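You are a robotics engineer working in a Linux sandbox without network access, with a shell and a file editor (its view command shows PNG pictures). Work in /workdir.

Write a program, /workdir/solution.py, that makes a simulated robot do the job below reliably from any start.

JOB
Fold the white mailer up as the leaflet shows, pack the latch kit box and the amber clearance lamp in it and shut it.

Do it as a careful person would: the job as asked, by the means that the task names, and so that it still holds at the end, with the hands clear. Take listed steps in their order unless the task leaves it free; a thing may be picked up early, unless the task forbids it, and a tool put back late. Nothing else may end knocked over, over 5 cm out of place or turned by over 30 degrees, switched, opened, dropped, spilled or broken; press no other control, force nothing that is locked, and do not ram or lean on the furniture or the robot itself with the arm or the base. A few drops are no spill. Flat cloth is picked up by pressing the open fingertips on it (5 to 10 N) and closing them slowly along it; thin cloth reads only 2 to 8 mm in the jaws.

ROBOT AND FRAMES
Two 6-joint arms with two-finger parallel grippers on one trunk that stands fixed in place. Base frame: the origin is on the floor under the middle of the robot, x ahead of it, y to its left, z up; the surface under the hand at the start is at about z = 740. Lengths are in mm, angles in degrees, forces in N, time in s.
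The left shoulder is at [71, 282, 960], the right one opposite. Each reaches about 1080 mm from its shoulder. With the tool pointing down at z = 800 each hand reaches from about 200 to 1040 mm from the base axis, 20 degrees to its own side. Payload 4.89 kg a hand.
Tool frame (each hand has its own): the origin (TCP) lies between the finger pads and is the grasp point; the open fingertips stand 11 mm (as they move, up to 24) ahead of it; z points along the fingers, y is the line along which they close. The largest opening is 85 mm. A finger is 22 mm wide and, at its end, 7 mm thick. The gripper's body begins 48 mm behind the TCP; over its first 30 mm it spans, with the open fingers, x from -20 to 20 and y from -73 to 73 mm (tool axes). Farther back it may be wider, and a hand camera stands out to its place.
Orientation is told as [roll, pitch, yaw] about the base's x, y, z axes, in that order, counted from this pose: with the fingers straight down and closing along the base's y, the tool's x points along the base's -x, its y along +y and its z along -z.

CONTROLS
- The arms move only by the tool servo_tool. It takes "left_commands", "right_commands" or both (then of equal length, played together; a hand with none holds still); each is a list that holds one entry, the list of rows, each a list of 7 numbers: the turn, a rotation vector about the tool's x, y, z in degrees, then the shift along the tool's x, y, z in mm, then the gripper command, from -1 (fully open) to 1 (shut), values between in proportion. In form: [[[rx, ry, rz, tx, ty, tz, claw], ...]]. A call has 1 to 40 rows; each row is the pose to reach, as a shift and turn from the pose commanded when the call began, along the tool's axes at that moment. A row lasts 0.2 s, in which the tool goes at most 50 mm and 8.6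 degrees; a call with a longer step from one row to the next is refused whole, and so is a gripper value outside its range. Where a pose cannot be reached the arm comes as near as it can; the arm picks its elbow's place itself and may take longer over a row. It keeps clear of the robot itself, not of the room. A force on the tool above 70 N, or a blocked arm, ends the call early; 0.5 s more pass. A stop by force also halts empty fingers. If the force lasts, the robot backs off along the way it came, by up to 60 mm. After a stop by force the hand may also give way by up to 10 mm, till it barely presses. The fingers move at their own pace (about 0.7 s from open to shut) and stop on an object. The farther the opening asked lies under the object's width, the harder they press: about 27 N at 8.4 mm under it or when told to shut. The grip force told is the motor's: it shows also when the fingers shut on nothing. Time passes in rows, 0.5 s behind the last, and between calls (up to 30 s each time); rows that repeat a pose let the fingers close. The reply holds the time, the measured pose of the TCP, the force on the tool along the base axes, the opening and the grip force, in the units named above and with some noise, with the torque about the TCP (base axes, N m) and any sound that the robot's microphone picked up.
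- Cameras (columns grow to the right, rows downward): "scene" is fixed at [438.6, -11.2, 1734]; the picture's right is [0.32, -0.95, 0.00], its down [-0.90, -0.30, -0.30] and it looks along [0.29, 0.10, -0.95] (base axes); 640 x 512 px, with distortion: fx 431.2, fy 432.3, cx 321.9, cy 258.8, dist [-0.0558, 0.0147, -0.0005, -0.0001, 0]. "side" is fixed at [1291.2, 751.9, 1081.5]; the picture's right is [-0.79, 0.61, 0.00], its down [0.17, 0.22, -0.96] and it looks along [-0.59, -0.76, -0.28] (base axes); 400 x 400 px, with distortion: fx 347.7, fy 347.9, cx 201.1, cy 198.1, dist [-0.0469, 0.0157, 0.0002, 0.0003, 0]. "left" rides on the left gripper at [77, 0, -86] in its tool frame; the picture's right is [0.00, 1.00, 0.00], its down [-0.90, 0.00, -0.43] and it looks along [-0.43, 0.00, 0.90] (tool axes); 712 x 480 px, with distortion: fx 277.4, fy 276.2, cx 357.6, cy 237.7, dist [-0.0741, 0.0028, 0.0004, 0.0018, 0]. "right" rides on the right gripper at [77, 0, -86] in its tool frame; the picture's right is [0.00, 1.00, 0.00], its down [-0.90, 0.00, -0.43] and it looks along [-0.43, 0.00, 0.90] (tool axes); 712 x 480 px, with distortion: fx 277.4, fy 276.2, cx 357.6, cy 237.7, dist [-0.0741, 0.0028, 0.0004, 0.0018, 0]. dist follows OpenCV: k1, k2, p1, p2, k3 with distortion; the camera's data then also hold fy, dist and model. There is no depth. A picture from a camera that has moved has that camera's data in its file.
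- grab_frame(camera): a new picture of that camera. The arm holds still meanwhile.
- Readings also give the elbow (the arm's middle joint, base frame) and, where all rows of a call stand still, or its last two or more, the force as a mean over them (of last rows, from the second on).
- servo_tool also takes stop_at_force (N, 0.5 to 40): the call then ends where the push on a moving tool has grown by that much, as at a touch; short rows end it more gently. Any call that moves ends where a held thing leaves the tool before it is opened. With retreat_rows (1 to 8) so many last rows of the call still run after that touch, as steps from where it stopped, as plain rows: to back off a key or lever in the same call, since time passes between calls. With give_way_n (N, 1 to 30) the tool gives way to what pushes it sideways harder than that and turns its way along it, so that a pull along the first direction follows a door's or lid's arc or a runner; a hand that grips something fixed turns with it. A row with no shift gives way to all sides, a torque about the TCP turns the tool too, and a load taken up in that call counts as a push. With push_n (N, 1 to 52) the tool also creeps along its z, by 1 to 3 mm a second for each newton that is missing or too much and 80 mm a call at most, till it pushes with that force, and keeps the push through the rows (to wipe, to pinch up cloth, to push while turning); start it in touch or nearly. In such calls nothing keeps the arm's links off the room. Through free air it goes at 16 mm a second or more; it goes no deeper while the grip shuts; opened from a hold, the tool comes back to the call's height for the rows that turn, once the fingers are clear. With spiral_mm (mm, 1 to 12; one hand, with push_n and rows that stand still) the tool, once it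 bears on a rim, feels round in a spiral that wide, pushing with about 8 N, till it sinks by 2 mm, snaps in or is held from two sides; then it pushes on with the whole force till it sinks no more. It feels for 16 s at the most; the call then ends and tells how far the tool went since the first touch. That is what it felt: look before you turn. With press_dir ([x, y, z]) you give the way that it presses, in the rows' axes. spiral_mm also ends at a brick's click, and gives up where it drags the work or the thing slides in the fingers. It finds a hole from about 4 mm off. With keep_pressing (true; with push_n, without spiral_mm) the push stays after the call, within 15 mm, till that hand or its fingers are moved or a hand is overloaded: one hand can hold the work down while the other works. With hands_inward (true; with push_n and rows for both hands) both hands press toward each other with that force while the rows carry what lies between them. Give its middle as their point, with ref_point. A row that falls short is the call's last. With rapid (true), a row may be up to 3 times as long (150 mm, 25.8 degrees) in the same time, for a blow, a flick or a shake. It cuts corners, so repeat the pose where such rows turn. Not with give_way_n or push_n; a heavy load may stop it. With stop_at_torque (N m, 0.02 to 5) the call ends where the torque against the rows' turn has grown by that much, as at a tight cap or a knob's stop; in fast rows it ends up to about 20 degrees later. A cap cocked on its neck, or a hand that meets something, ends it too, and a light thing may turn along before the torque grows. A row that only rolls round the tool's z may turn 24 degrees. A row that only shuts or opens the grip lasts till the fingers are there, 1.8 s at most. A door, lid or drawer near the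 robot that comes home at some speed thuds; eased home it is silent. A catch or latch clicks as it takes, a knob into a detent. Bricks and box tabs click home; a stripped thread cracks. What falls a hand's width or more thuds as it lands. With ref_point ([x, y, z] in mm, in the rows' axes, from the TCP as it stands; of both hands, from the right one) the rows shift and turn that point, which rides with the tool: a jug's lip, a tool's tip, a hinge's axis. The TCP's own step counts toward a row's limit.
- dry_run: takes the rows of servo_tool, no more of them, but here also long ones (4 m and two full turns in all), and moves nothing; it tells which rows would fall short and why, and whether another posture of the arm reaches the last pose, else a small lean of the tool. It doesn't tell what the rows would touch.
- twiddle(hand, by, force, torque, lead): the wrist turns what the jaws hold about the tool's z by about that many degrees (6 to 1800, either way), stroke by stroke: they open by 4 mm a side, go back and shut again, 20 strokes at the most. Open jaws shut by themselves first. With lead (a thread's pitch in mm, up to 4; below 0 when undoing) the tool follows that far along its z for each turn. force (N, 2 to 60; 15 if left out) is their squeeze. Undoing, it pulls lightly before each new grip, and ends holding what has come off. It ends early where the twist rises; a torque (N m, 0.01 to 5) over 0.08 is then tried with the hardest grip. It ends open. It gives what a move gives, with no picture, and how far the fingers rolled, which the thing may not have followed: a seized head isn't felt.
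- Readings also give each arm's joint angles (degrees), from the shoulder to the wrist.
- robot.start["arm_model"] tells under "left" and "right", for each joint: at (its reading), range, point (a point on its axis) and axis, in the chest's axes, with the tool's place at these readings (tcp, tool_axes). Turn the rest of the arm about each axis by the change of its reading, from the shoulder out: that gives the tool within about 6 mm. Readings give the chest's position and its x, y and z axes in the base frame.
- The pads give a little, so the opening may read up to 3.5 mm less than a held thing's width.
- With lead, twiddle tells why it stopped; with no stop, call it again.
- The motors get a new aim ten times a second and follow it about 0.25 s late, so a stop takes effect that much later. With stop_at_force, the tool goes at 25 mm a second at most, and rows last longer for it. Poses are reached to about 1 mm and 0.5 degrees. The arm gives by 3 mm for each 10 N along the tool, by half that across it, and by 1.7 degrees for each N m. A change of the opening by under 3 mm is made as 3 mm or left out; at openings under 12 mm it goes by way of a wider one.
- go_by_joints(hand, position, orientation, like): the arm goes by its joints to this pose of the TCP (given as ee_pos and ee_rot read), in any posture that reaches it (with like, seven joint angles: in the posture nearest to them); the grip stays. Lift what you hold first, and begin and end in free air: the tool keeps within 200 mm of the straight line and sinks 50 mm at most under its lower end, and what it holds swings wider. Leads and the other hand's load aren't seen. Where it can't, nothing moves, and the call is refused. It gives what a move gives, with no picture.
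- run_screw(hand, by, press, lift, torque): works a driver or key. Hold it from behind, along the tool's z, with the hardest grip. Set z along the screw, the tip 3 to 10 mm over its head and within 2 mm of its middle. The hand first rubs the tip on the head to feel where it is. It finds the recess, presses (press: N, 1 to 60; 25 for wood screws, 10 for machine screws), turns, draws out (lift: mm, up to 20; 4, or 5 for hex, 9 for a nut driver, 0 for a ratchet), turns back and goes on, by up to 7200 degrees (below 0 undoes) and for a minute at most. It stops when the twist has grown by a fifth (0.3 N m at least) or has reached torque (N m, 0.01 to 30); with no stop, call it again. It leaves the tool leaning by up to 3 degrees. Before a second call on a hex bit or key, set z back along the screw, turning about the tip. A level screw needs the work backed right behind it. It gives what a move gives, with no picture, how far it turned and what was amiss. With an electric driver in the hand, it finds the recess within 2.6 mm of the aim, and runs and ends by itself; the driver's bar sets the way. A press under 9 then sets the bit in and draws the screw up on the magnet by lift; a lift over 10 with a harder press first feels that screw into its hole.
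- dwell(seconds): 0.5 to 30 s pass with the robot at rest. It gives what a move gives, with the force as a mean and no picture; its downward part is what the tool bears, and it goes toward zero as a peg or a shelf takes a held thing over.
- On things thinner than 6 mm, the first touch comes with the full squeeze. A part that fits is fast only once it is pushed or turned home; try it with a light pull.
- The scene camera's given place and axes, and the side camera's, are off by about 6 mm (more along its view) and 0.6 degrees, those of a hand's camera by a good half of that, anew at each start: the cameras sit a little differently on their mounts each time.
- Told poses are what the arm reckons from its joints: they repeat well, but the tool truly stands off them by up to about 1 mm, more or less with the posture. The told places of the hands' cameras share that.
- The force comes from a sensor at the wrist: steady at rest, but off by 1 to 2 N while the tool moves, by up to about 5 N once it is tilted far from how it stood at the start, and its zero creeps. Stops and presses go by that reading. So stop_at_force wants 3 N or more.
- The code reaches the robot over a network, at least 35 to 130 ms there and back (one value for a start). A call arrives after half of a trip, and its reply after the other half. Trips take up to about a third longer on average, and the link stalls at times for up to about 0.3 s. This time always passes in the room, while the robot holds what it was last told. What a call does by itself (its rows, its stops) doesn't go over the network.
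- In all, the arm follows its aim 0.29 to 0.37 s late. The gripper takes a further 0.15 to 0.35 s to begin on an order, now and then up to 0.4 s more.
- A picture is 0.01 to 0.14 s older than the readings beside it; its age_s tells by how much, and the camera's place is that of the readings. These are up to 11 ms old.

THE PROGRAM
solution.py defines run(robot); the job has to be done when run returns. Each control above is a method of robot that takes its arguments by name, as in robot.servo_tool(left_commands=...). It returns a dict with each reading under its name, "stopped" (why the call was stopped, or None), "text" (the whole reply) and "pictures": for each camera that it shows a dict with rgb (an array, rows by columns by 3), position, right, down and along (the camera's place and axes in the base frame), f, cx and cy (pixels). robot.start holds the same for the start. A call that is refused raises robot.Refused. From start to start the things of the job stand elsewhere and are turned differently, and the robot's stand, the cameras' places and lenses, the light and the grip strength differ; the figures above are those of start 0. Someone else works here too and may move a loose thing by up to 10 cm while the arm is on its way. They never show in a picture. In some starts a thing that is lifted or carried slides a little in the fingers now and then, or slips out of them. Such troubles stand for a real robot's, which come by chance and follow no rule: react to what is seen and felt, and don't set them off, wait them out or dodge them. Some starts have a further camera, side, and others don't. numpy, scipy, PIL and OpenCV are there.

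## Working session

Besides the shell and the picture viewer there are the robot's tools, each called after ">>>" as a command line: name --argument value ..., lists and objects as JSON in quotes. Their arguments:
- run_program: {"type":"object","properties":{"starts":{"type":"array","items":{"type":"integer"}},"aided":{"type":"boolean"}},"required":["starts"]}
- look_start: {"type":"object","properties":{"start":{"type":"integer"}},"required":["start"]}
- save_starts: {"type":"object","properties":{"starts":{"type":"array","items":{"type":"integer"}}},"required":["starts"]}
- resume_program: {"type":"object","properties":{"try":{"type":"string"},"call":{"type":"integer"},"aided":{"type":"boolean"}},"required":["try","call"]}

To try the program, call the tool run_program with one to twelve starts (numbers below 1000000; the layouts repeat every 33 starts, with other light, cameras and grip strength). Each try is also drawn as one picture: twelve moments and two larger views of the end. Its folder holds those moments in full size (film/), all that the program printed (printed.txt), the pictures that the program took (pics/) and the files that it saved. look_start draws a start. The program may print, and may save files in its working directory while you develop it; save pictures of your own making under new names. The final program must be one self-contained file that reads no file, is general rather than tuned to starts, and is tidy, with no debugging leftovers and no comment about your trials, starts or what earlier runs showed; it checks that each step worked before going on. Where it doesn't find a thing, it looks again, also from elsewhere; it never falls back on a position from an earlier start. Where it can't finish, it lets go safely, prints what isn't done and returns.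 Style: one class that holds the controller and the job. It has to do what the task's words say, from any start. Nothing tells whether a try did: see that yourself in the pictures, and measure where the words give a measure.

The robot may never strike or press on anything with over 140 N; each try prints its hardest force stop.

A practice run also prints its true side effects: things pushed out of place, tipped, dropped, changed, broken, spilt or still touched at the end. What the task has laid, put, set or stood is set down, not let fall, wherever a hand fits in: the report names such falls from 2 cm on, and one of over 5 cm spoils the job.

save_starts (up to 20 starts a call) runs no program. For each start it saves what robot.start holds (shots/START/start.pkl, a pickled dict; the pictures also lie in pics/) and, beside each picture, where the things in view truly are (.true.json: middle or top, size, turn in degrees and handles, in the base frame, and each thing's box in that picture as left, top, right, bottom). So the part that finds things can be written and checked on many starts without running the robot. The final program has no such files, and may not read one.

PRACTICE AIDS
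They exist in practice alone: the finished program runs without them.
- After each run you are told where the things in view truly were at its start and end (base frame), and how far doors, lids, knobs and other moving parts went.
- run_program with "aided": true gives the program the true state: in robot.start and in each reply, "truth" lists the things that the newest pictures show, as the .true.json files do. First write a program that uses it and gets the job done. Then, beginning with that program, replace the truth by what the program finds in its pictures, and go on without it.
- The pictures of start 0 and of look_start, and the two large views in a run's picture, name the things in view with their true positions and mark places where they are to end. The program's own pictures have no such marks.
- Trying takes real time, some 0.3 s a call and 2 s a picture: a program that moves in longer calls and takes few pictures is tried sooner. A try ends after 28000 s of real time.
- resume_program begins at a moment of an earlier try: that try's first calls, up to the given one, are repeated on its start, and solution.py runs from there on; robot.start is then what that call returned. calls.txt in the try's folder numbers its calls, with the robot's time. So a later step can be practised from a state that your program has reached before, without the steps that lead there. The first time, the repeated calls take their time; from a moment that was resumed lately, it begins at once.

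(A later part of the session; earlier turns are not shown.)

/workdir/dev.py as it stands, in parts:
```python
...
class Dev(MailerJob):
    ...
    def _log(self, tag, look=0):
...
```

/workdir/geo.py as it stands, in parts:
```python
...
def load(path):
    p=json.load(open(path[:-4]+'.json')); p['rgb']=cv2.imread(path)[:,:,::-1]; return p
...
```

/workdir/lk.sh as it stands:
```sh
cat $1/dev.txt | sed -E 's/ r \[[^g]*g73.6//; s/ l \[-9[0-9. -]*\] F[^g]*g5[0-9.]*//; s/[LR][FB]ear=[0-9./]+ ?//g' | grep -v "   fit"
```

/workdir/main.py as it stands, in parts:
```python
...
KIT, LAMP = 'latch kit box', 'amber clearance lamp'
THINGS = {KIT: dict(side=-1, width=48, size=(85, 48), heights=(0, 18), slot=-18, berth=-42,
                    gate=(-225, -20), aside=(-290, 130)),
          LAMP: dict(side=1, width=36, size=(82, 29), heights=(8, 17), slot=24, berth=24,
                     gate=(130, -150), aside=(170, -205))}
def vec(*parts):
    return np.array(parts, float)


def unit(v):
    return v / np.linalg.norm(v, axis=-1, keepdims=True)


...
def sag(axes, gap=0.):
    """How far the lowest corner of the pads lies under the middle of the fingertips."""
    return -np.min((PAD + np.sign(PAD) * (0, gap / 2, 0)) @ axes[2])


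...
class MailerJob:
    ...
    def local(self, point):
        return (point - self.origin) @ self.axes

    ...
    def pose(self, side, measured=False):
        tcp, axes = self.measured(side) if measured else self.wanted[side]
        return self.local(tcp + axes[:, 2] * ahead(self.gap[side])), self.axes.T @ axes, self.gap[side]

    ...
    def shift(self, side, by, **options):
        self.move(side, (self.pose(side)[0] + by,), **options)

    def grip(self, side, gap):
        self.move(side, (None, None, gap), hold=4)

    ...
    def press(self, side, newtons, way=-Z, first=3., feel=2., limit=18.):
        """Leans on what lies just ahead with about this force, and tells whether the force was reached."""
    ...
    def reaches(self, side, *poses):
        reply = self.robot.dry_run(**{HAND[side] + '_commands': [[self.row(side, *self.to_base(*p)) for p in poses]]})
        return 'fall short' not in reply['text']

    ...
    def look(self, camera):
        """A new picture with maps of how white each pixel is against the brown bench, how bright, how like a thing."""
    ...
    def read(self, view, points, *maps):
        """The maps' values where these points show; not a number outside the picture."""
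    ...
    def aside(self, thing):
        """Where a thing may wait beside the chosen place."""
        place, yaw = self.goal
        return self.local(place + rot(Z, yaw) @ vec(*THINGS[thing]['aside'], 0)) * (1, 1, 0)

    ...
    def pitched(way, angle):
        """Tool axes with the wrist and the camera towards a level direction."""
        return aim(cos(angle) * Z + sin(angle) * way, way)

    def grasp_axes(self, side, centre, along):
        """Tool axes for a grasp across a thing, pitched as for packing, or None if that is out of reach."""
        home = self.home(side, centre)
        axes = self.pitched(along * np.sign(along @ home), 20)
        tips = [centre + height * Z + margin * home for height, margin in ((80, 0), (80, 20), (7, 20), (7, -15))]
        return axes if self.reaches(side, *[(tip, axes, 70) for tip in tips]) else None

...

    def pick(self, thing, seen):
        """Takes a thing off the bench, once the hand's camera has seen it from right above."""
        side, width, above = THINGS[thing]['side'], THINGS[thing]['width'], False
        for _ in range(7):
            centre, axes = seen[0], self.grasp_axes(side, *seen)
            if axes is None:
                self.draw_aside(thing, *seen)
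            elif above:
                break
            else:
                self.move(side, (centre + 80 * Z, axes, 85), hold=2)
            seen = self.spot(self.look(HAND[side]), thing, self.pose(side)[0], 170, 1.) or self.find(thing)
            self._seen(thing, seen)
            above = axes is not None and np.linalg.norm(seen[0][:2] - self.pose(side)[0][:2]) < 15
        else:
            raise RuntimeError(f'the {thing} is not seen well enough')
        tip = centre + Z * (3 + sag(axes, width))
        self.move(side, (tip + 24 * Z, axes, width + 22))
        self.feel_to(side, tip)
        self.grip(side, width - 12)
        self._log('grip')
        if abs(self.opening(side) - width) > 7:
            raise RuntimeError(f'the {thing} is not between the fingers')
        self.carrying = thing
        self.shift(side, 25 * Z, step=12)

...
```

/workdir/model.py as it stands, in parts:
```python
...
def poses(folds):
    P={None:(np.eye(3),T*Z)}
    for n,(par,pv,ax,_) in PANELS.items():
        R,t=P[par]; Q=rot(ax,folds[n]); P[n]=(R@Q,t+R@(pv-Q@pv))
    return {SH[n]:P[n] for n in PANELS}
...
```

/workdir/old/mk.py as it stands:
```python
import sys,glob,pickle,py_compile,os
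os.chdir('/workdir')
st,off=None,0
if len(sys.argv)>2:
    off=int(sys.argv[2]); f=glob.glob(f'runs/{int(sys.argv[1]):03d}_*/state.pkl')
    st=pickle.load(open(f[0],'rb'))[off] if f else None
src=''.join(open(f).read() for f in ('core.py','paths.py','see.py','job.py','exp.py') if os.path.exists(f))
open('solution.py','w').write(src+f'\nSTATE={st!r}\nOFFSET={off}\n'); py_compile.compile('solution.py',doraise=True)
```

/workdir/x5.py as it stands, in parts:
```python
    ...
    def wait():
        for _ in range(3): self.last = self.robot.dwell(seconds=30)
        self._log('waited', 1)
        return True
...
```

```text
truly, at the start (base frame, mm): white mailer middle [706.0, 163.0, 741.0], turned -117.0 degrees; latch kit box middle [968.0, 301.0, 749.0], turned -153.0 degrees; white mailer inside top [710.0, 161.0, 743.0], turned -117.0 degrees; amber clearance lamp middle [507.0, -128.0, 749.0], turned -153.0 degrees; white mailer left front ear middle [682.0, 303.0, 741.0], turned to -0.0 degrees (shut 90.0, open 0.0); white mailer front wall middle [630.0, 202.0, 741.0], turned to -0.0 degrees (shut 90.0, open 0.0); white mailer left outer wall middle [762.0, 275.0, 741.0], turned to -0.0 degrees (shut 90.0, open 0.0); white mailer left wall top middle [778.0, 306.0, 741.0], turned to 0.0 degrees (shut 90.0, open 0.0); white mailer left inner wall middle [794.0, 336.0, 741.0], turned to 0.0 degrees (shut 90.0, open 0.0); white mailer right inner wall middle [618.0, -10.0, 741.0], turned to 0.0 degrees (shut 90.0, open 0.0); white mailer right wall top middle [634.0, 21.0, 741.0], turned to 0.0 degrees (shut 90.0, open 0.0); white mailer right front ear middle [580.0, 100.0, 741.0], turned to -0.0 degrees (shut 90.0, open 0.0); white mailer right outer wall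 middle [649.0, 52.0, 741.0], turned to -0.0 degrees (shut 90.0, open 0.0); white mailer left back ear middle [832.0, 227.0, 741.0], turned to 0.0 degrees (shut 90.0, open 0.0); white mailer right back ear middle [730.0, 24.0, 741.0], turned to 0.0 degrees (shut 90.0, open 0.0); white mailer back wall middle [782.0, 125.0, 741.0], turned to -0.0 degrees (shut 90.0, open 0.0)
truly, at the end (base frame, mm): white mailer middle [689.0, 34.0, 741.0], turned -108.0 degrees; latch kit box middle [668.0, -23.0, 752.0], turned 162.0 degrees; white mailer inside top [693.0, 32.0, 743.0], turned -108.0 degrees; amber clearance lamp middle [505.0, -43.0, 749.0], turned 162.0 degrees; green bullet plug middle [595.0, -434.0, 746.0], turned 45.0 degrees; green bullet plug middle [617.0, -411.0, 746.0], turned 45.0 degrees; brown bullet plug middle [634.0, -395.0, 746.0], turned 45.0 degrees; brown bullet plug middle [656.0, -372.0, 746.0], turned 45.0 degrees; green test lead middle [696.0, -512.0, 742.0]; brown test lead middle [734.0, -473.0, 742.0]
truly, parts that move: white mailer left front ear turns from 90 (shut) to 0 (open) degrees: -0 at the start, -35.3 to 146 on the way, 89.5 at the end; white mailer front wall turns from 90 (shut) to 0 (open) degrees: -0 at the start, -0 to 150.4 on the way, 90 at the end; white mailer left outer wall turns from 90 (shut) to 0 (open) degrees: -0 at the start, -0 to 90.4 on the way, 89.6 at the end; white mailer left wall top turns from 90 (shut) to 0 (open) degrees: 0 at the start, -0.7 to 98.6 on the way, 93.1 at the end; white mailer left inner wall turns from 90 (shut) to 0 (open) degrees: 0 at the start, 0 to 102.2 on the way, 86.3 at the end; white mailer right inner wall turns from 90 (shut) to 0 (open) degrees: 0 at the start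, 0 to 105.6 on the way, 87 at the end; white mailer right wall top turns from 90 (shut) to 0 (open) degrees: 0 at the start, 0 to 99.1 on the way, 92.3 at the end; white mailer right front ear turns from 90 (shut) to 0 (open) degrees: -0 at the start, -35.3 to 146.2 on the way, 89.5 at the end
Trouble: stopped in row 11 (right hand): the held thing left the tool; the commanded pose is now the measured 
  FAILED pack ('amber clearance lamp',)
Trouble: the mailer is not where it was
  FAILED pack ('amber clearance lamp',)
Trouble: something is in the way of the right hand
  FAILED pack ('amber clearance lamp',)
Trouble: something is in the way of the right hand
  FAILED pack ('amber clearance lamp',)
Trouble: something is in the way of the right hand
  FAILED pack ('amber clearance lamp

start 6302: the program ran to its end; ended at 1093 s after 602 calls; force stops 0; side effects: none; picture: runs/104_start6302/film.png
truly, at the start (base frame, mm): white mailer middle [727.0, 160.0, 741.0], turned -120.0 degrees; latch kit box middle [988.0, 311.0, 749.0], turned -121.0 degrees; white mailer inside top [731.0, 158.0, 743.0], turned -120.0 degrees; amber clearance lamp middle [503.0, -124.0, 749.0], turned -121.0 degrees; white mailer right inner wall middle [629.0, -7.0, 741.0], turned to 0.0 degrees (shut 90.0, open 0.0); white mailer right wall top middle [647.0, 22.0, 741.0], turned to 0.0 degrees (shut 90.0, open 0.0); white mailer right outer wall middle [664.0, 52.0, 741.0], turned to -0.0 degrees (shut 90.0, open 0.0); white mailer front wall middle [654.0, 203.0, 741.0], turned to 0.0 degrees (shut 90.0, open 0.0); white mailer right back ear middle [742.0, 19.0, 741.0], turned to 0.0 degrees (shut 90.0, open 0.0); white mailer left front ear middle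 [712.0, 301.0, 741.0], turned to -0.0 degrees (shut 90.0, open 0.0); white mailer right front ear middle [597.0, 104.0, 741.0], turned to -0.0 degrees (shut 90.0, open 0.0); white mailer right lid wing middle [821.0, -16.0, 741.0], turned to 0.0 degrees (shut 90.0, open 0.0); brown bullet plug middle [656.0, -372.0, 746.0], turned 45.0 degrees; brown bullet plug middle [634.0, -395.0, 746.0], turned 45.0 degrees; white mailer left outer wall middle [790.0, 268.0, 741.0], turned to -0.0 degrees (shut 90.0, open 0.0); green bullet plug middle [617.0, -411.0, 746.0], turned 45.0 degrees
truly, at the end (base frame, mm): white mailer middle [667.0, 9.0, 741.0], turned -106.0 degrees; latch kit box middle [682.0, 46.0, 752.0], turned 164.0 degrees; white mailer inside top [671.0, 8.0, 743.0], turned -106.0 degrees; amber clearance lamp middle [666.0, -16.0, 752.0], turned 164.0 degrees; green bullet plug middle [595.0, -434.0, 746.0], turned 45.0 degrees; green bullet plug middle [617.0, -411.0, 746.0], turned 45.0 degrees; brown bullet plug middle [634.0, -395.0, 746.0], turned 45.0 degrees; brown bullet plug middle [656.0, -372.0, 746.0], turned 45.0 degrees; green test lead middle [696.0, -512.0, 742.0]; white mailer right wall top middle [642.0, -78.0, 804.0], turned to 92.5 degrees (shut 90.0, open 0.0); brown test lead middle [734.0, -473.0, 742.0]
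truly, parts that move: white mailer right inner wall turns from 90 (shut) to 0 (open) degrees: 0 at the start, 0 to 110.1 on the way, 86.8 at the end; white mailer right wall top turns from 90 (shut) to 0 (open) degrees: 0 at the start, 0 to 98.3 on the way, 92.5 at the end; white mailer right outer wall turns from 90 (shut) to 0 (open) degrees: -0 at the start, -0 to 90.4 on the way, 89.6 at the end; white mailer front wall turns from 90 (shut) to 0 (open) degrees: 0 at the start, 0 to 150.4 on the way, 89.4 at the end; white mailer right back ear turns from 90 (shut) to 0 (open) degrees: 0 at the start, -49 to 146.1 on the way, 89.5 at the end; white mailer left front ear turns from 90 (shut) to 0 (open) degrees: -0 at the start, -35.4 to 147.4 on the way, 89.5 at the end; white mailer right front ear turns from 90 (shut) to 0 (open) degrees: -0 at the start, -35.4 to 145 on the way, 89.5 at the end; white mailer right lid wing turns from 90 (shut) to 0 (open) degrees: 0 at the start, 0 to 160 on the way, 94.1 at the end
The mailer is folded, packed and shut.

start 6349: the program ran to its end; ended at 1110 s after 602 calls; force stops 0; side effects: none; picture: runs/104_start6349/film.png
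truly, at the start (base frame, mm): white mailer middle [732.0, 116.0, 741.0], turned -142.0 degrees; latch kit box middle [948.0, 314.0, 749.0], turned -164.0 degrees; white mailer inside top [734.0, 113.0, 743.0], turned -142.0 degrees; amber clearance lamp middle [497.0, -133.0, 749.0], turned -115.0 degrees; white mailer right lid wing middle [753.0, -82.0, 741.0], turned to 0.0 degrees (shut 90.0, open 0.0); white mailer left front ear middle [770.0, 252.0, 741.0], turned to -0.0 degrees (shut 90.0, open 0.0); white mailer right back ear middle [694.0, -20.0, 741.0], turned to 0.0 degrees (shut 90.0, open 0.0); white mailer right inner wall middle [578.0, -3.0, 741.0], turned to 0.0 degrees (shut 90.0, open 0.0); white mailer right wall top middle [606.0, 18.0, 741.0], turned to 0.0 degrees (shut 90.0, open 0.0); brown bullet plug middle [656.0, -372.0, 746.0], turned 45.0 degrees; white mailer front wall middle [680.0, 183.0, 741.0], turned to 0.0 degrees (shut 90.0, open 0.0); white mailer right outer wall middle [633.0, 39.0, 741.0], turned to -0.0 degrees (shut 90.0, open 0.0); brown bullet plug middle [634.0, -395.0, 746.0], turned 45.0 degrees; green bullet plug middle [617.0, -411.0, 746.0], turned 45.0 degrees; white mailer left outer wall middle [831.0, 193.0, 741.0], turned to -0.0 degrees (shut 90.0, open 0.0); white mailer left wall top middle [858.0, 214.0, 741.0], turned to 0.0 degrees (shut 90.0, open 0.0)
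truly, at the end (base frame, mm): white mailer middle [666.0, 0.0, 741.0], turned -106.0 degrees; latch kit box middle [680.0, 38.0, 752.0], turned 165.0 degrees; white mailer inside top [670.0, -1.0, 743.0], turned -106.0 degrees; amber clearance lamp middle [663.0, -25.0, 752.0], turned 164.0 degrees; green bullet plug middle [595.0, -434.0, 746.0], turned 45.0 degrees; green bullet plug middle [617.0, -411.0, 746.0], turned 45.0 degrees; brown bullet plug middle [634.0, -395.0, 746.0], turned 45.0 degrees; brown bullet plug middle [656.0, -372.0, 746.0], turned 45.0 degrees; green test lead middle [696.0, -512.0, 742.0]; white mailer right wall top middle [641.0, -87.0, 804.0], turned to 93.4 degrees (shut 90.0, open 0.0); white mailer right front ear middle [612.0, -78.0, 772.0], turned to 89.5 degrees (shut 90.0, open 0.0); brown test lead middle [734.0, -473.0, 742.0]
truly, parts that move: white mailer right lid wing turns from 90 (shut) to 0 (open) degrees: 0 at the start, -0.1 to 159.3 on the way, 94.2 at the end; white mailer left front ear turns from 90 (shut) to 0 (open) degrees: -0 at the start, -27.8 to 147.4 on the way, 89.5 at the end; white mailer right back ear turns from 90 (shut) to 0 (open) degrees: 0 at the start, -48.8 to 147.5 on the way, 89.5 at the end; white mailer right inner wall turns from 90 (shut) to 0 (open) degrees: 0 at the start, 0 to 103.3 on the way, 86 at the end; white mailer right wall top turns from 90 (shut) to 0 (open) degrees: 0 at the start, 0 to 98.9 on the way, 93.4 at the end; white mailer front wall turns from 90 (shut) to 0 (open) degrees: 0 at the start, 0 to 148.4 on the way, 89.4 at the end; white mailer right outer wall turns from 90 (shut) to 0 (open) degrees: -0 at the start, -0 to 90.4 on the way, 89.6 at the end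; white mailer left outer wall turns from 90 (shut) to 0 (open) degrees: -0 at the start, -0.1 to 90.4 on the way, 89.6 at the end
The mailer is folded, packed and shut.
```

```bash
cd /workdir; sed -n '/pack the latch/,$p' runs/104_start6268/dev.txt | cut -c1-220 | grep -v "   search" | head -90
```

```text
== pack the latch kit box #396 t=743
   !! stopped in row 3 (left hand): the held thing left the tool; the commanded pose is now the measured one
   seen latch kit box (array([-374.2,  214. ]), np.float64(131.2)) true (array([-373.9,  213.8,    9.5]), np.float64(131.6), 0)
   grip l [-375.2  213.7    5.5] F[ 1.1 -0.2 -1.5] g48.0 
   overhang 43
   down l [-18.7   4.    8.7] F[ 0.6 -1.7 -0.7] g48.0 
   seen latch kit box (array([-18.5,   5.5]), np.float64(90.0)) true (array([-17.5,   4.2,  12.5]), np.float64(90.6), 0)
   held r [ 94.6 -13.4  63.3] F[ 5.1 -3.5 22.8] g51.6 
   on top l [-18.3   4.3  24.9] F[ 0.5 -1.6  6.8] g0.0 r [ 94.6 -13.2  63.2] F[ 4.2 -3.6 23. ] g51.6 
   dragged l [-40.9   3.3  24.8] F[ 5.8 -0.6  6.8] g0.0 r [ 94.6 -13.2  63.2] F[ 3.9 -3.1 22.5] g51.6 
   !! stopped in row 3 (right hand): the held thing left the tool; the commanded pose is now the measured one
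   seen latch kit box (array([-40.8,   4.6]), np.float64(93.8)) true (array([-40.3,   2.4,  12.5]), np.float64(93.6), 0)
== pack the amber clearance lamp #454 t=828
   seen amber clearance lamp (array([ 170.3, -218.6]), np.float64(145.1)) true (array([ 170. , -218.8,    9.5]), np.float64(145.6), 0)
   grip r [ 169.8 -218.8    6.9] F[-0.2 -1.4  2.2] g36.0 
   overhang 42
   !! stopped in row 11 (right hand): the held thing left the tool; the commanded pose is now the measured one
Trouble: stopped in row 11 (right hand): the held thing left the tool; the commanded pose is now the measured one
   at play:247 < move:254 < fetch:1077 < pack:1089 < safely:1246
   trouble r [109.2   0.5  90.3] F[ 1.1 -0.  -0.2] g24.4 
  FAILED pack ('amber clearance lamp',)
   fit [664.1  -7.4] -104.3 moved [2.4 0.2 0.1] n 191/0 sd 0.48 ERR [ 1.6 -1.5] -0.2
   fit [666.7  -6.9] -104.5 moved [-1.1  2.4 -0.1] n 496/0 sd 0.24 ERR [0.4 0.7] -0.1
   seen amber clearance lamp None true (array([140.2, -38.8,   9.5]), np.float64(103.5), 0)
   seen amber clearance lamp None true (array([140.3, -38.9,   9.5]), np.float64(103.5), 0)
   seen amber clearance lamp (array([141. , -37.8]), np.float64(102.5)) true (array([140.3, -38.9,   9.5]), np.float64(103.5), 0)
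   grip r [140.8 -38.1   6. ] F[ 0.1 -1.1  0. ] g36.0 
   fit [675.3  -6.2] -107.7 moved [-2.9  8.3 -3.3] n 128/214 sd 2.27 ERR [42.1  0.8] 0.1
   fit [681.7  12.7] -106.7 moved [-22.7   9.5  -2.3] n 181/131 sd 0.54 ERR [22.2  0.8] 1.1
Trouble: the mailer is not where it was
   at locate:567 < locate:1364 < fetch:1074 < pack:1089 < safely:1246
   trouble r [ 130.2 -150.3   31.8] F[-0.3  0.2  0.1] g36.0 
  FAILED pack ('amber clearance lamp',)
   down r [ 129.8 -150.2    5.9] F[0.2 0.6 0.9] g36.0 
   fit [687.9  33.5] -108.0 moved [ 1.1 -2.9 -0.5] n 181/0 sd 2.16 
   fit [685.2  34.1] -107.9 moved [ 0.3 -1.1 -0.4] n 217/0 sd 0.50 
   drag [ 46.2 -17.4   0. ] 2.5
   pressed l [-89.4  -9.3  67.2] F[ 0.7 -3.  10.4] g0.0 r [90.9 -9.9 66.3] F[-0.3 -2.4 10.3] g0.0 
   dragged l [-38.4 -33.2  62.5] F[ 0.1 -1.   0.1] g0.0 r [141.7 -24.7  62.9] F[-0.6 -1.6  1.6] g0.0 
   fit [685.5  34.4] -108.1 moved [ 0.4 -0.3 -0.2] n 208/0 sd 0.52 
   drag [ 46.6 -17.4   0. ] 2.7
   pressed l [-89.9  -9.   67.4] F[ 0.7 -2.9 10.2] g0.0 r [ 91.1 -10.4  66.4] F[ 0.2 -1.3  9.7] g0.0 
   dragged l [-38.1 -33.5  62.3] F[-0.1 -1.1  0.2] g0.0 r [141.9 -24.4  62.9] F[ 0.2 -1.2  0.7] g0.0 
   fit [685.6  34.4] -108.2 moved [ 0.6  0.2 -0.1] n 210/0 sd 0.50 
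   drag [ 46.7 -17.4   0. ] 2.8
   pressed l [-89.8  -9.9  67.3] F[ 0.7 -2.2  8.8] g0.0 r [ 90.1 -10.1  66.8] F[ 0.2 -3.4 11.5] g0.0 
   dragged l [-37.3 -33.4  63. ] F[ 0.1 -1.2 -0.1] g0.0 r [141.8 -23.7  62.1] F[-0.2 -1.4  0.3] g0.0 
   fit [685.5  34.4] -108.2 moved [0.7 0.2 0. ] n 209/0 sd 0.49 
   drag [ 46.7 -17.3   0. ] 2.8
   pressed l [-89.4  -9.   67.2] F[ 0.7 -3.  10.3] g0.0 r [ 90.9 -10.4  66.5] F[ 0.8 -1.5  9.6] g0.0 
   dragged l [-38.  -33.6  62.3] F[-0.  -1.2  0.2] g0.0 r [142.1 -24.1  62.7] F[ 0.2 -2.7  0.9] g0.0 
   fit [685.7  34.4] -108.2 moved [ 0.6  0.4 -0.1] n 214/0 sd 0.46 
   drag [ 46.7 -17.5   0. ] 2.8
   pressed l [-90.   -9.9  67.4] F[ 0.2 -2.2  8.8] g0.0 r [ 90.4 -10.1  66.4] F[ 0.1 -2.4 10.3] g0.0 
   dragged l [-37.6 -34.   63.9] F[ 0.2 -1.3  0.2] g0.0 r [141.9 -24.1  62.7] F[-0.1 -1.2  1.5] g0.0 
   fit [685.6  34.3] -108.3 moved [ 0.8  0.4 -0. ] n 215/0 sd 0.46 
   drag [ 46.7 -17.4   0. ] 2.9
   pressed l [-89.5  -9.7  67.4] F[ 0.4 -2.2  8.8] g0.0 r [90.5 -9.6 66.4] F[ 1.  -2.4 10.3] g0.0 
   dragged l [-37.7 -33.4  62.8] F[-0.2 -1.7  0.3] g0.0 r [141.8 -23.5  62.8] F[ 0.1 -1.5  1. ] g0.0 
   fit [685.6  34.3] -108.2 moved [0.9 0.5 0. ] n 218/0 sd 0.45 
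   drag [ 46.6 -17.4   0. ] 2.8
   pressed l [-89.2  -9.5  67.4] F[ 0.5 -2.2  8.5] g0.0 r [ 91.  -10.2  66.4] F[ 0.9 -2.   9.5] g0.0 
   dragged l [-37.5 -34.   63.9] F[-0.  -0.9 -0.3] g0.0 r [142.5 -24.3  62.4] F[-0.3 -1.5  1.5] g0.0 
   fit [688.   33.3] -107.9 moved [0.1 2.5 0.4] n 516/4 sd 0.24 ERR [0.5 0.4] 0.2
   seen amber clearance lamp None true (array([ 183.2, -150. ,    9.5]), np.float64(93.9), 0)
   seen amber clearance lamp None true (array([ 183.3, -150.1,    9.5]), np.float64(93.8), 0)
   seen amber clearance lamp (array([ 183.1, -149.2]), np.float64(93.8)) true (array([ 183.3, -150.1,    9.5]), np.float64(93.8), 0)
   grip r [ 183.8 -150.1    6.9] F[0.1 0.3 1. ] g36.0 
   overhang 40
Trouble: something is in the way of the right hand
   at feel_to:273 < set_down:1048 < fetch:1080 < pack:1089 < safely:1246
   trouble r [23.8  2.5 27.6] F[-0.9  0.4  1.4] g36.0 
  FAILED pack ('amber clearance lamp',)
   down r [ 130.4 -149.1    6.8] F[ 0.8 -0.6  0.6] g36.0 
   fit [685.8  34.1] -108.1 moved [ 0.5  0.  -0.3] n 217/0 sd 0.46 
   fit [685.8  34.2] -108.2 moved [ 0.7  0.4 -0.1] n 216/0 sd 0.47 
   drag [ 46.6 -17.7   0. ] 2.8
   pressed l [-89.8  -9.5  67.4] F[ 0.8 -2.1 10.3] g0.0 r [ 90.5 -10.6  66.7] F[ 1.6 -2.7 10.6] g0.0 
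   dragged l [-38.2 -34.5  62.4] F[ 0.3 -1.5  0.2] g0.0 r [142. -25.  63.] F[-0.2 -1.7  0.6] g0.0 
   fit [685.9  34.3] -108.3 moved [ 0.7  0.6 -0.1] n 216/0 sd 0.45 
   drag [ 46.7 -17.6   0. ] 2.9
   pressed l [-90.3 -10.   67.2] F[ 0.7 -1.8  8.3] g0.0 r [ 90.2 -10.4  66.5] F[ 1.  -3.6 11.6] g0.0 
   dragged l [-37.5 -35.3  63.5] F[-0.  -0.9 -0.5] g0.0 r [142.4 -25.3  62.3] F[ 0.7 -1.1  0.5] g0.0 
   fit [685.8  34.2] -108.2 moved [0.9 0.7 0. ] n 218/0 sd 0.44 
   drag [ 46.6 -17.7   0. ] 2.9
   pressed l [-90.2  -9.9  67.3] F[ 0.2 -2.2  8.2] g0.0 r [ 90.1 -11.2  66.6] F[ 0.9 -2.4 11.6] g0.0 
   dragged l [-37.6 -34.7  63.3] F[ 0.4 -1.5 -0.2] g0.0 r [142.3 -25.   61.5] F[ 0.2 -1.7  0.7] g0.0 
   fit [685.8  34.2] -108.3 moved [ 0.9  0.6 -0.1] n 218/0 sd 0.45 
   drag [ 46.6 -17.6   0. ] 2.9
   pressed l [-90.   -9.8  67.4] F[ 0.9 -2.1  7.9] g0.0 r [ 89.9 -10.7  66.7] F[ 0.7 -3.4 11.2] g0.0 
```

```bash
cd /workdir && sed -n '/bend the front/,/raise the front/p' runs/104_start6129/dev.txt | cut -c1-200 | grep -v "   fit"; sed -n '/raise the right/,/pack the latch/p' runs/104_start6164/dev.txt | sed -E 's/ l \[-9[0-9. -]*\] F[^g]*g5[0-9.]*//; s/[LR][FB]ear=[0-9./]+ ?//g' | grep -v "   fit" | cut -c1-160
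```

```text
== bend the front wall #126 t=224
   held l [-45.4 -16.2  10.2] F[-0.8 -7.8 30.5] g0.0 
   edge -2.8 0.2 0.0
   pushed l [-45.3 -15.5  10.1] F[-0.  -3.8 29.1] g0.0 r [ -23.3 -121.2   -0. ] F[  1.6 -11.1   8.8] g0.0 
   edge l [-45.4 -15.1  10.1] F[ 0.3 -3.6 29.1] g0.0 r [ -23.4 -120.8    0.2] F[ 0.1 -9.7  2.5] g0.0 
   !! stopped in row 9 (left hand): the force on the tool passed its limit at 70 N (the readings are from after the stop); the commanded pose is now the measured one
Trouble: stopped in row 9 (left hand): the force on the tool passed its limit at 70 N (the readings are from after the stop); the commanded pose is now the measured one
   at play:247 < move:254 < break_crease:761 < break_front_wall:812 < safely:1246
   trouble l [-46.3 -13.3  10.6] F[-1.6 -1.8  1.6] g0.0 r [ -22.8 -113.6   23.3] F[ 0.2 -0.   0.9] g0.0 
  FAILED break_front_wall ()
   held l [-45.3 -16.1  10. ] F[ 0.9 -8.5 30.6] g0.0 
   edge 1.9 0.1 0.0
   pushed l [-45.3 -14.7   9.9] F[-1.1 -3.7 28.5] g0.0 r [ -22.9 -125.9    0.1] F[  1.  -12.    6.4] g0.0 
   edge l [-45.4 -14.2  10. ] F[-0.5 -2.1 28.4] g0.0 r [ -22.7 -125.     1.4] F[-0.3 -8.9  1.3] g0.0 
   arc l [-45.6 -13.4  10.1] F[-0.9 -0.9 28.4] g0.0 r [-22.6 -90.1  52.8] F[-0.4 -0.3  0.6] g0.0 
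   scan front wall: 10.0 lead -174 true 10.2 Fwall=10.2/26
   scan front wall: 10.0 lead -196 true 10.2 Fwall=10.2/26
  FAILED break_front_wall ()
   edge 4.0 0.1 10.3
   pushed l [-45.2 -15.9  10.1] F[-0.9  0.6 27.2] g0.0 r [ -23.3 -128.    -0.1] F[ -0.1 -13.1   4.5] g0.0 
   edge l [-45.2 -15.8  10.1] F[-0.8  0.9 27.3] g0.0 r [ -23.2 -127.6    2. ] F[ -1.1 -12.1   2.2] g0.0 
   arc l [-45.3 -15.3   9.9] F[-0.6  2.1 26.9] g0.0 r [-23.3 -96.   42.5] F[-1.8 -6.6  3.3] g0.0 
   scan front wall: 27.5 lead 180 true 28.5 
== raise the front wall #220 t=379
== raise the right wall #337 t=626
   held 
   under r [205.  -20.4   6.7] F[3.  1.  0.2] g0.0 
   over r [119.9 -20.6 112.4] F[3.6 1.2 0.5] g0.0 
   outer r [ 97.9 -19.8  55.3] F[ 3.7 -0.1  0. ] g0.0 
   over l [-102.8  -11.6   62.7] F[-21.3  -0.3  17.9] g53.7 r [ 88.  -19.   63.8] F[32.5 -4.6 14.6] g0.0 
   top r [ 94.6 -20.4  75.6] F[2.1 1.3 1.3] g0.0 
   scan right outer wall: 50.0 lead 70 true None RWtop=33.2/45
== lock the right wall #367 t=692
   before r [199.8 -27.7 104.4] F[2.3 1.1 0.8] g48.0 
   caught r [123.6 -20.   57.4] F[2.9 0.4 2. ] g48.0 
   up r [ 74.  -19.1  61.6] F[2.1 0.3 1.2] g48.0 
   !! stopped in row 20 (right hand): the held thing left the tool; the commanded pose is now the measured one
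   down r [ 80.7 -19.8  12.2] F[ 3.6 -0.2 -1.2] g30.8 
   shut r [ 91.3 -20.1  19.6] F[ 3.3 -0.4 -1.6] g10.8 
   dragged r [ 91.9 -19.8  13.5] F[ 7.6 -2.4 13.3] g10.3 
   scan right outer wall: 87.0 lead 61 true None RWtop=69.7/93
   home r [ 85.5 -20.6  66.4] F[ 2.5 -4.3 33.6] g0.0 
   scan right outer wall: 87.0 lead 57 true None RWtop=69.7/93
  FAILED lock_side (1,)
   before r [119.6 -28.  145.6] F[1.6 0.3 0.1] g48.4 
   caught r [ 84.3 -20.8  62.8] F[ 2.   0.3 -0.1] g48.4 
   up r [ 73.6 -21.2  60.6] F[ 2.  -0.1 -0.6] g48.4 
   down r [ 80.9 -20.9  12.8] F[ 4.4 -0.6  2.9] g29.9 
   shut r [ 90.8 -21.   18.4] F[ 4.1 -0.9 -3. ] g9.9 
   ** heard: click, click
   dragged r [ 91.3 -20.6   8.9] F[ 7.3 -0.5  5. ] g9.2 
   scan right outer wall: 87.0 lead 56 true None RWtop=80.0/93
   home r [ 86.3 -19.6  65.5] F[ 2.6 -4.6 22.8] g0.0 
   scan right outer wall: 87.0 lead 49 true None 
== pack the latch kit box #425 t=787
```

```bash
cd /workdir && cat mont.py; ls runs/104_start6268/pics | wc -l; python3 - <<'EOF'
import pickle
S=pickle.load(open('runs/104_start6268/state.pkl','rb'))
print([(k,v[0]) for k,v in S.items() if isinstance(k,str)][-4:])
L=pickle.load(open('runs/104_start6268/log.pkl','rb'))
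for e in L:
    if e['kind']=='fit' and e['views'][0][0]>150 and e['views'][0][0]<215: print(e['views'], e['origin'].round(1), None if e['truth'] is None else e['truth'].round(1))
EOF
sed -n 470,520p runs/104_start6268/calls.txt | tr '\n' ';'
```

```text
import sys,cv2,numpy as np,glob
# mont.py run out cols scale pattern-or-names
r,_,n=sys.argv[1].partition('/'); run=glob.glob(f'/workdir/runs/{int(r):03d}_*{n and "start"+n}')[0]; cols=int(sys.argv[2]); sc=float(sys.argv[3])
fs=sorted(glob.glob(run+'/pics/*.png')); fs=[f for f in fs if '/000_' not in f]
sel=sys.argv[4] if len(sys.argv)>4 else ':'
if sel=='film': fs=sorted(glob.glob(run+'/film/*.png'))
elif ':' in sel: fs=eval(f'fs[{sel}]')
else: fs=[fs[int(k)] for k in sel.split(',')]
ims=[]
for f in fs:
    im=cv2.imread(f)
    if 'side' in f: im=cv2.resize(im[110:330,40:366],(712,480),interpolation=cv2.INTER_CUBIC)
    if 'scene' in f and len(sys.argv)>5:
        x,y=map(int,sys.argv[5].split(',')); im=cv2.resize(im[y-100:y+100,x-148:x+148],(712,480),interpolation=cv2.INTER_CUBIC)
    c=np.zeros((480,712,3),'u1'); im=im[:480,:712]; c[:im.shape[0],:im.shape[1]]=im
    c=cv2.resize(c,None,fx=sc,fy=sc,interpolation=cv2.INTER_AREA); cv2.putText(c,f.split('/')[-1][:-4],(5,18),0,.6,(0,0,255),2); ims.append(c)
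while len(ims)%cols: ims.append(ims[0]*0)
cv2.imwrite('/workdir/v/a.png',np.vstack([np.hstack(ims[i:i+cols]) for i in range(0,len(ims),cols)]))
454
[('lock the right wall', 368), ('pack the latch kit box', 396), ('pack the amber clearance lamp', 454), ('END', 1200)]
[(151, 'scene')] [685.5  35.1 739.5] None
[(152, 'scene')] [685.6  35.1 739.5] None
[(153, 'scene')] [685.5  35.2 739.5] None
[(154, 'scene')] [685.4  35.2 739.5] None
[(155, 'left'), (156, 'right'), (157, 'scene')] [685.6  34.3 739.5] [ 687.7   34.  -108. ]
[(158, 'left'), (159, 'right'), (160, 'scene')] [688.   33.3 739.5] [ 687.7   34.  -108. ]
[(163, 'left'), (164, 'right'), (165, 'scene')] [688.   33.5 739.5] [ 687.6   34.1 -107.8]
[(166, 'scene')] [685.9  34.6 739.5] None
[(167, 'scene')] [685.6  35.  739.5] None
[(168, 'scene')] [685.5  35.1 739.5] None
[(169, 'scene')] [685.4  35.3 739.5] None
[(170, 'scene')] [685.5  35.2 739.5] None
[(171, 'scene')] [685.4  35.3 739.5] None
[(172, 'scene')] [685.4  35.3 739.5] None
[(173, 'scene')] [685.4  35.3 739.5] None
[(174, 'left'), (175, 'right'), (176, 'scene')] [686.   34.2 739.5] [ 688.1   33.9 -108.2]
[(177, 'left'), (178, 'right'), (179, 'scene')] [688.6  33.4 739.5] [ 688.1   33.9 -108.2]
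[(182, 'left'), (183, 'right'), (184, 'scene')] [688.8  33.4 739.5] [ 688.1   34.1 -108.1]
[(185, 'scene')] [685.8  34.8 739.5] None
[(186, 'scene')] [685.5  35.1 739.5] None
[(187, 'scene')] [685.5  35.2 739.5] None
[(188, 'scene')] [685.4  35.2 739.5] None
[(189, 'scene')] [685.4  35.4 739.5] None
[(190, 'scene')] [685.3  35.4 739.5] None
[(191, 'scene')] [685.3  35.4 739.5] None
[(192, 'scene')] [685.3  35.4 739.5] None
[(193, 'left'), (194, 'right'), (195, 'scene')] [686.1  34.1 739.5] [ 688.6   33.9 -108.4]
[(196, 'left'), (197, 'right'), (198, 'scene')] [689.1  33.1 739.5] [ 688.6   33.9 -108.4]
[(201, 'left'), (202, 'right'), (203, 'scene')] [689.3  33.3 739.5] [ 688.5   33.7 -108.4]
[(204, 'scene')] [689.4  33.8 739.5] None
[(205, 'scene')] [685.3  35.4 739.5] None
[(206, 'scene')] [685.2  35.5 739.5] None
[(207, 'scene')] [685.1  35.7 739.5] None
[(208, 'scene')] [685.2  35.6 739.5] None
[(209, 'scene')] [685.2  35.6 739.5] None
[(210, 'scene')] [685.2  35.6 739.5] None
[(211, 'scene')] [685.1  35.7 739.5] None
[(212, 'left'), (213, 'right'), (214, 'scene')] [686.4  33.9 739.5] [ 688.9   33.9 -108.5]
470 847.3 s servo_tool;471 847.4 s dry_run;472 849.9 s servo_tool;473 852.0 s servo_tool;474 852.1 s dry_run;475 853.8 s servo_tool;476 856.7 s servo_tool;477 858.0 s servo_tool;478 858.1 s grab_frame;479 862.1 s servo_tool;480 864.3 s servo_tool;481 864.4 s grab_frame;482 864.5 s grab_frame;483 864.7 s grab_frame;484 866.1 s servo_tool;485 866.2 s grab_frame;486 866.3 s grab_frame;487 866.4 s grab_frame;488 869.0 s servo_tool;489 869.1 s grab_frame;490 870.5 s servo_tool;491 870.6 s dry_run;492 872.5 s servo_tool;493 872.6 s grab_frame;494 872.7 s dry_run;495 874.4 s servo_tool;496 876.1 s servo_tool;497 877.9 s servo_tool;498 879.2 s servo_tool;499 881.5 s servo_tool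;500 881.5 s grab_frame;501 881.7 s grab_frame;502 881.8 s grab_frame;503 884.2 s servo_tool;504 885.9 s servo_tool;505 887.6 s servo_tool;506 887.7 s dry_run;507 890.2 s servo_tool;508 892.5 s servo_tool;509 892.6 s dry_run;510 895.1 s servo_tool;511 898.0 s servo_tool;512 899.3 s servo_tool;513 899.4 s grab_frame;514 901.1 s servo_tool;515 901.2 s grab_frame;516 905.3 s servo_tool;517 906.6 s servo_tool;518 907.9 s servo_tool;519 909.4 s servo_tool;520 910.9 s servo_tool;
```

```bash
cd /workdir && ls runs/104_start6268/pics/*.png | sed -n 130,160p | xargs -n1 basename | tr '\n' ' '; python3 mont.py 104/6268 3 0.6 138:150
```

```text
373_scene.png 376_left.png 377_right.png 378_scene.png 386_left.png 387_right.png 388_scene.png 401_left.png 402_right.png 403_scene.png 413_left.png 414_right.png 415_scene.png 426_left.png 427_right.png 428_scene.png 429_left.png 430_right.png 431_scene.png 434_scene.png 438_left.png 445_left.png 446_right.png 447_scene.png 454_left.png 455_right.png 456_scene.png 459_left.png 460_right.png 461_scene.png 470_left.png 
```

View /workdir/v/a.png

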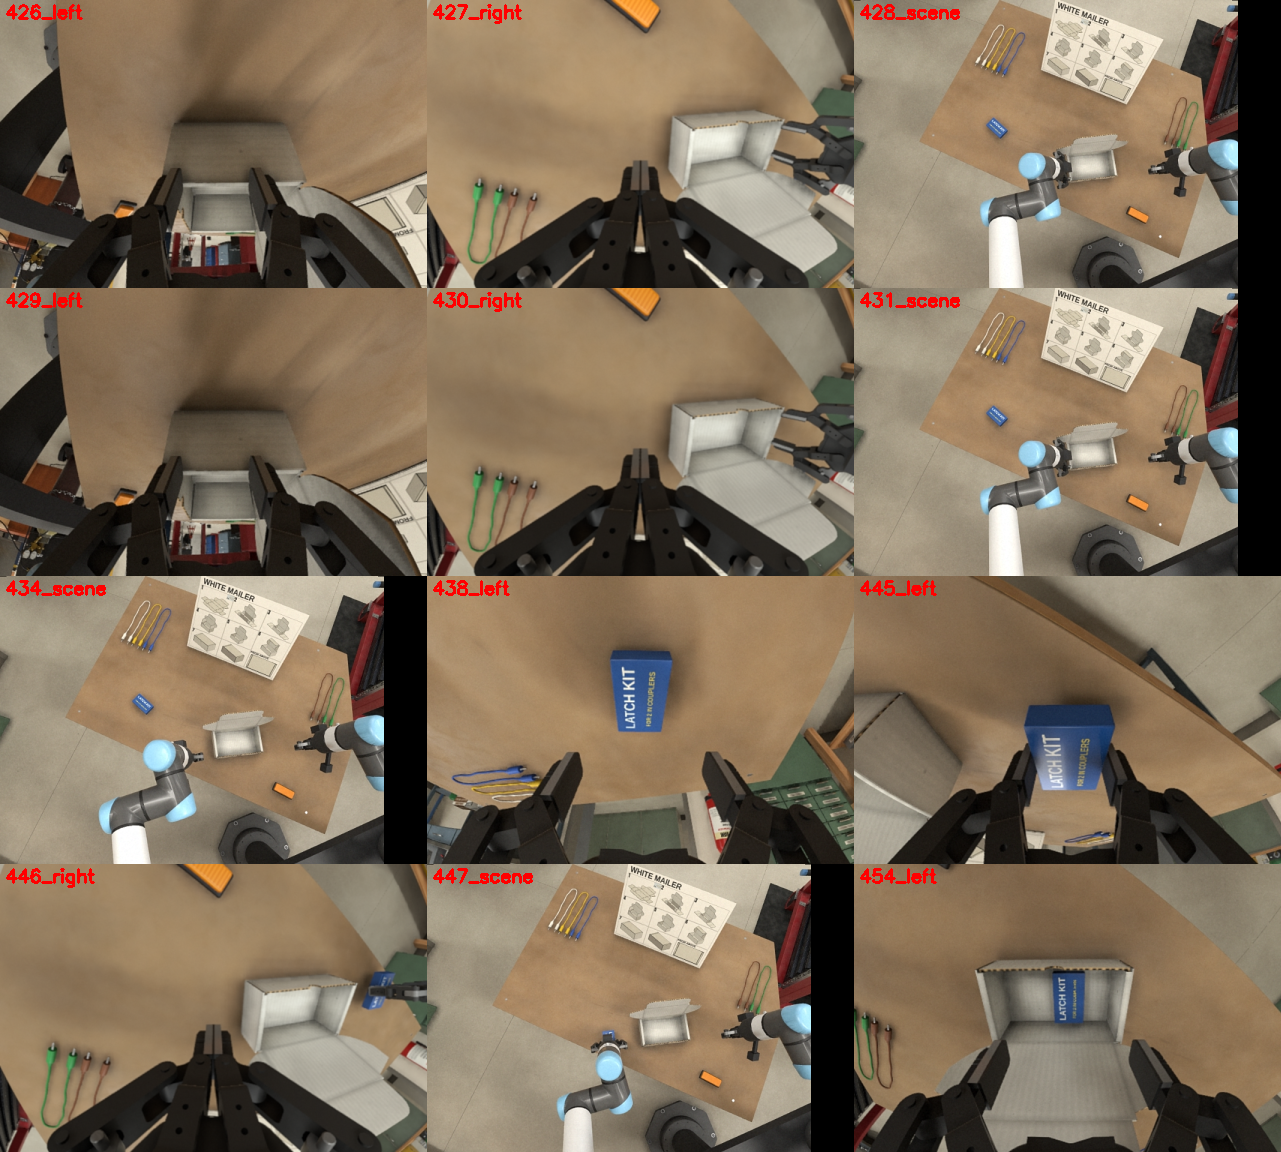

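```bash
cd /workdir && ls runs/104_start6268/pics/*.png | grep -v /000_ | sed -n 157,200p | xargs -n1 basename | cat -n | awk '{printf "%d:%s ", $1+155, $2}'
```

```text
156:471_right.png 157:472_scene.png 158:486_left.png 159:487_right.png 160:488_scene.png 161:490_scene.png 162:494_right.png 163:501_left.png 164:502_right.png 165:503_scene.png 166:513_scene.png 167:516_left.png 168:517_right.png 169:518_scene.png 170:520_left.png 171:521_right.png 172:522_scene.png 173:524_scene.png 174:528_right.png 175:535_left.png 176:536_right.png 177:537_scene.png 178:548_scene.png 179:550_scene.png 180:569_scene.png 181:588_scene.png 182:607_scene.png 183:626_scene.png 184:645_scene.png 185:664_scene.png 186:684_left.png 187:685_right.png 188:686_scene.png 189:688_left.png 190:689_right.png 191:690_scene.png 192:692_scene.png 193:696_right.png 194:703_left.png 195:704_right.png 196:705_scene.png 197:720_scene.png 198:722_scene.png 199:741_scene.png 
```

```bash
cd /workdir && python3 mont.py 104/6268 3 0.6 166,171,174,175,176,177,178,180,187 370,280
```

```text
(no output)
```

View /workdir/v/a.png

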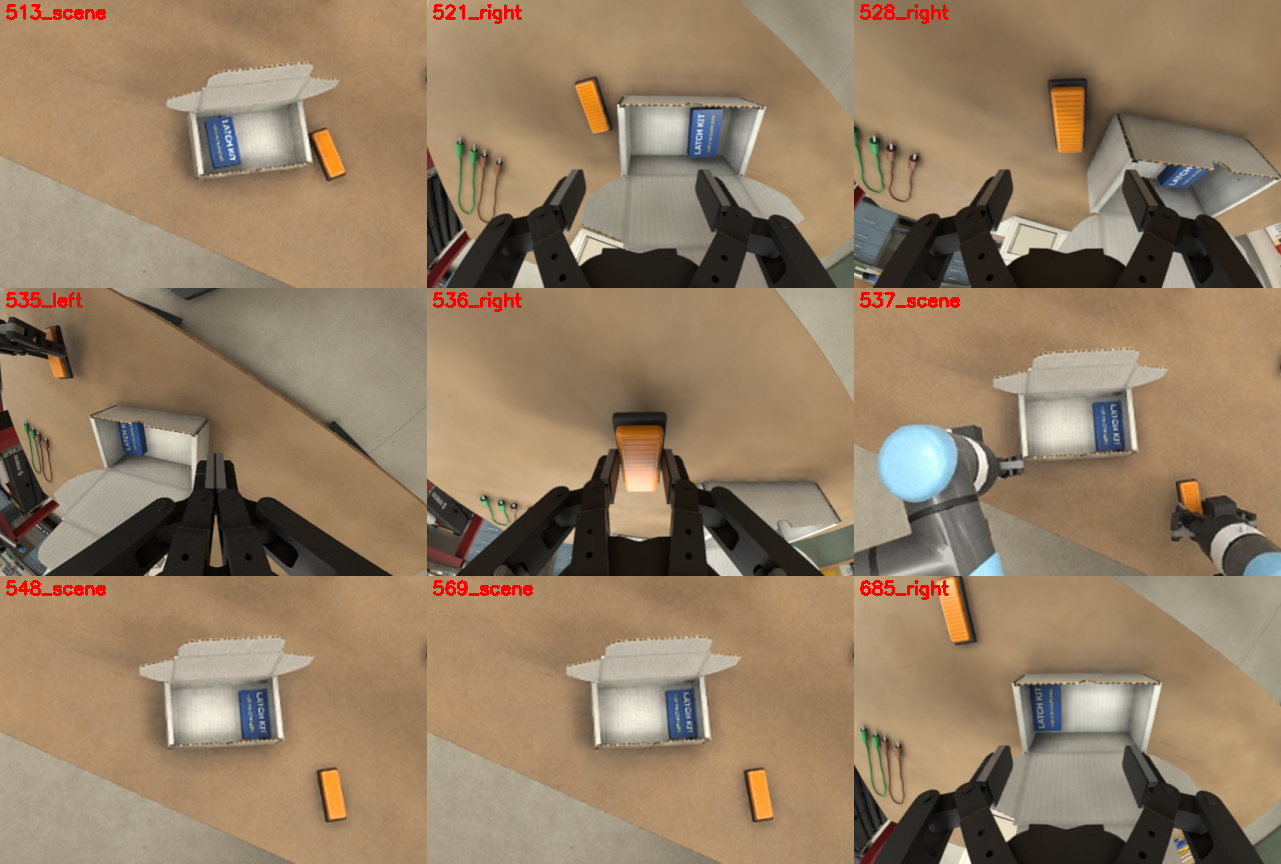

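```bash
cd /workdir && python3 - <<'EOF'
s=open('main.py').read()
old=s[s.index("    def grasp_axes("):s.index("    def pick(")]
new='''    def crowded(self, point):
        """The level direction away from the folded mailer, if its walls leave no room for a grasp at this point."""
        way = point - np.clip(point, (-95, -57, 0), (95, 57, 0))
        return unit(way) if self.locked and 0 < np.linalg.norm(way) < 80 else None

    def grasp_axes(self, side, centre, along):
        """Tool axes for a grasp across a thing, pitched as for packing, or None if the hand cannot get there."""
        home = self.home(side, centre)
        axes = self.pitched(along * np.sign(along @ home), 20)
        tips = [centre + height * Z + margin * home for height, margin in ((80, 0), (80, 20), (7, 20), (7, -15))]
        return axes if self.crowded(centre) is None and self.reaches(side, *[(tip, axes, 70) for tip in tips]) else None

    def drag(self, side, spot, by):
        """Bears on a thing's top above `spot` with the shut fingers and slides it along."""
        self.move(side, (spot + Z * (28 + sag(self.pose(side)[1])),))
        if self.press(side, 7, first=8.):
            self._log('on top')
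            self.shift(side, by, step=5, hold=2)
            self._log('dragged')

    def draw_aside(self, thing, centre, along):
        """Slides a thing that the hand cannot grasp where it lies to where it may wait."""
        side, way, away = THINGS[thing]['side'], self.aside(thing) - centre, self.crowded(centre)
        spot = centre + 20 * along * np.sign(along @ way)
        for angle in (0, 25, 48):
            axes = self.pitched(self.home(side, spot), angle) if away is None else self.pitched(away, 15 + angle)
            if self.reaches(side, *[(spot + height * Z, axes, 0) for height in (70, 10)]):
                break
        else:
            raise RuntimeError(f'the {thing} lies out of reach')
        self.move(side, (spot + 70 * Z, axes, 0))
        self.drag(side, spot, way)
        self.move(side, (self.pose(side)[0] + 20 * Z,), (self.pose(side)[0] + 70 * Z, None, 85), hold=2)

'''
s=s.replace(old,new)
open('main.py','w').write(s)
EOF
cat > x_drop.py <<'EOF'


_move = Dev.move
def move(self, side, *poses, **k):
    thing = self.carrying
    if thing and len(poses) == 4 and DROP.get(thing):
        x = DROP[thing].pop(0)
        way = [p for p in poses[:2]] + [(vec(x - side * 0, 0, 90),)]
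        _move(self, side, *way, step=25, hold=1)
        self.carrying = None
        self.grip(side, THINGS[thing]['width'] + 10)
        self.T = {}
        for c in ('scene', 'left', 'right'): self.look(c)
        t = self.T.get(thing)
        print('   DROPPED at', x, t and (self.local(vec(*t['centre'])), round((t['yaw'] - self.yaw) % 180, 1), t.get('tilt')))
        raise RuntimeError('dropped')
    _move(self, side, *poses, **k)
Dev.move = move
DROP = {KIT: [KX], LAMP: [LX]}
EOF
cat > drop.sh <<'EOF'
sed "s/KX/$1/; s/LX/$2/" x_drop.py > x_tmp.py; python3 mk.py 104/6302 "${3:-pack the latch}" to="pack the amber" x=x_tmp.py
EOF
sh drop.sh -128 118
```

```text
resume 104_start6302 401 pack the latch kit box
```

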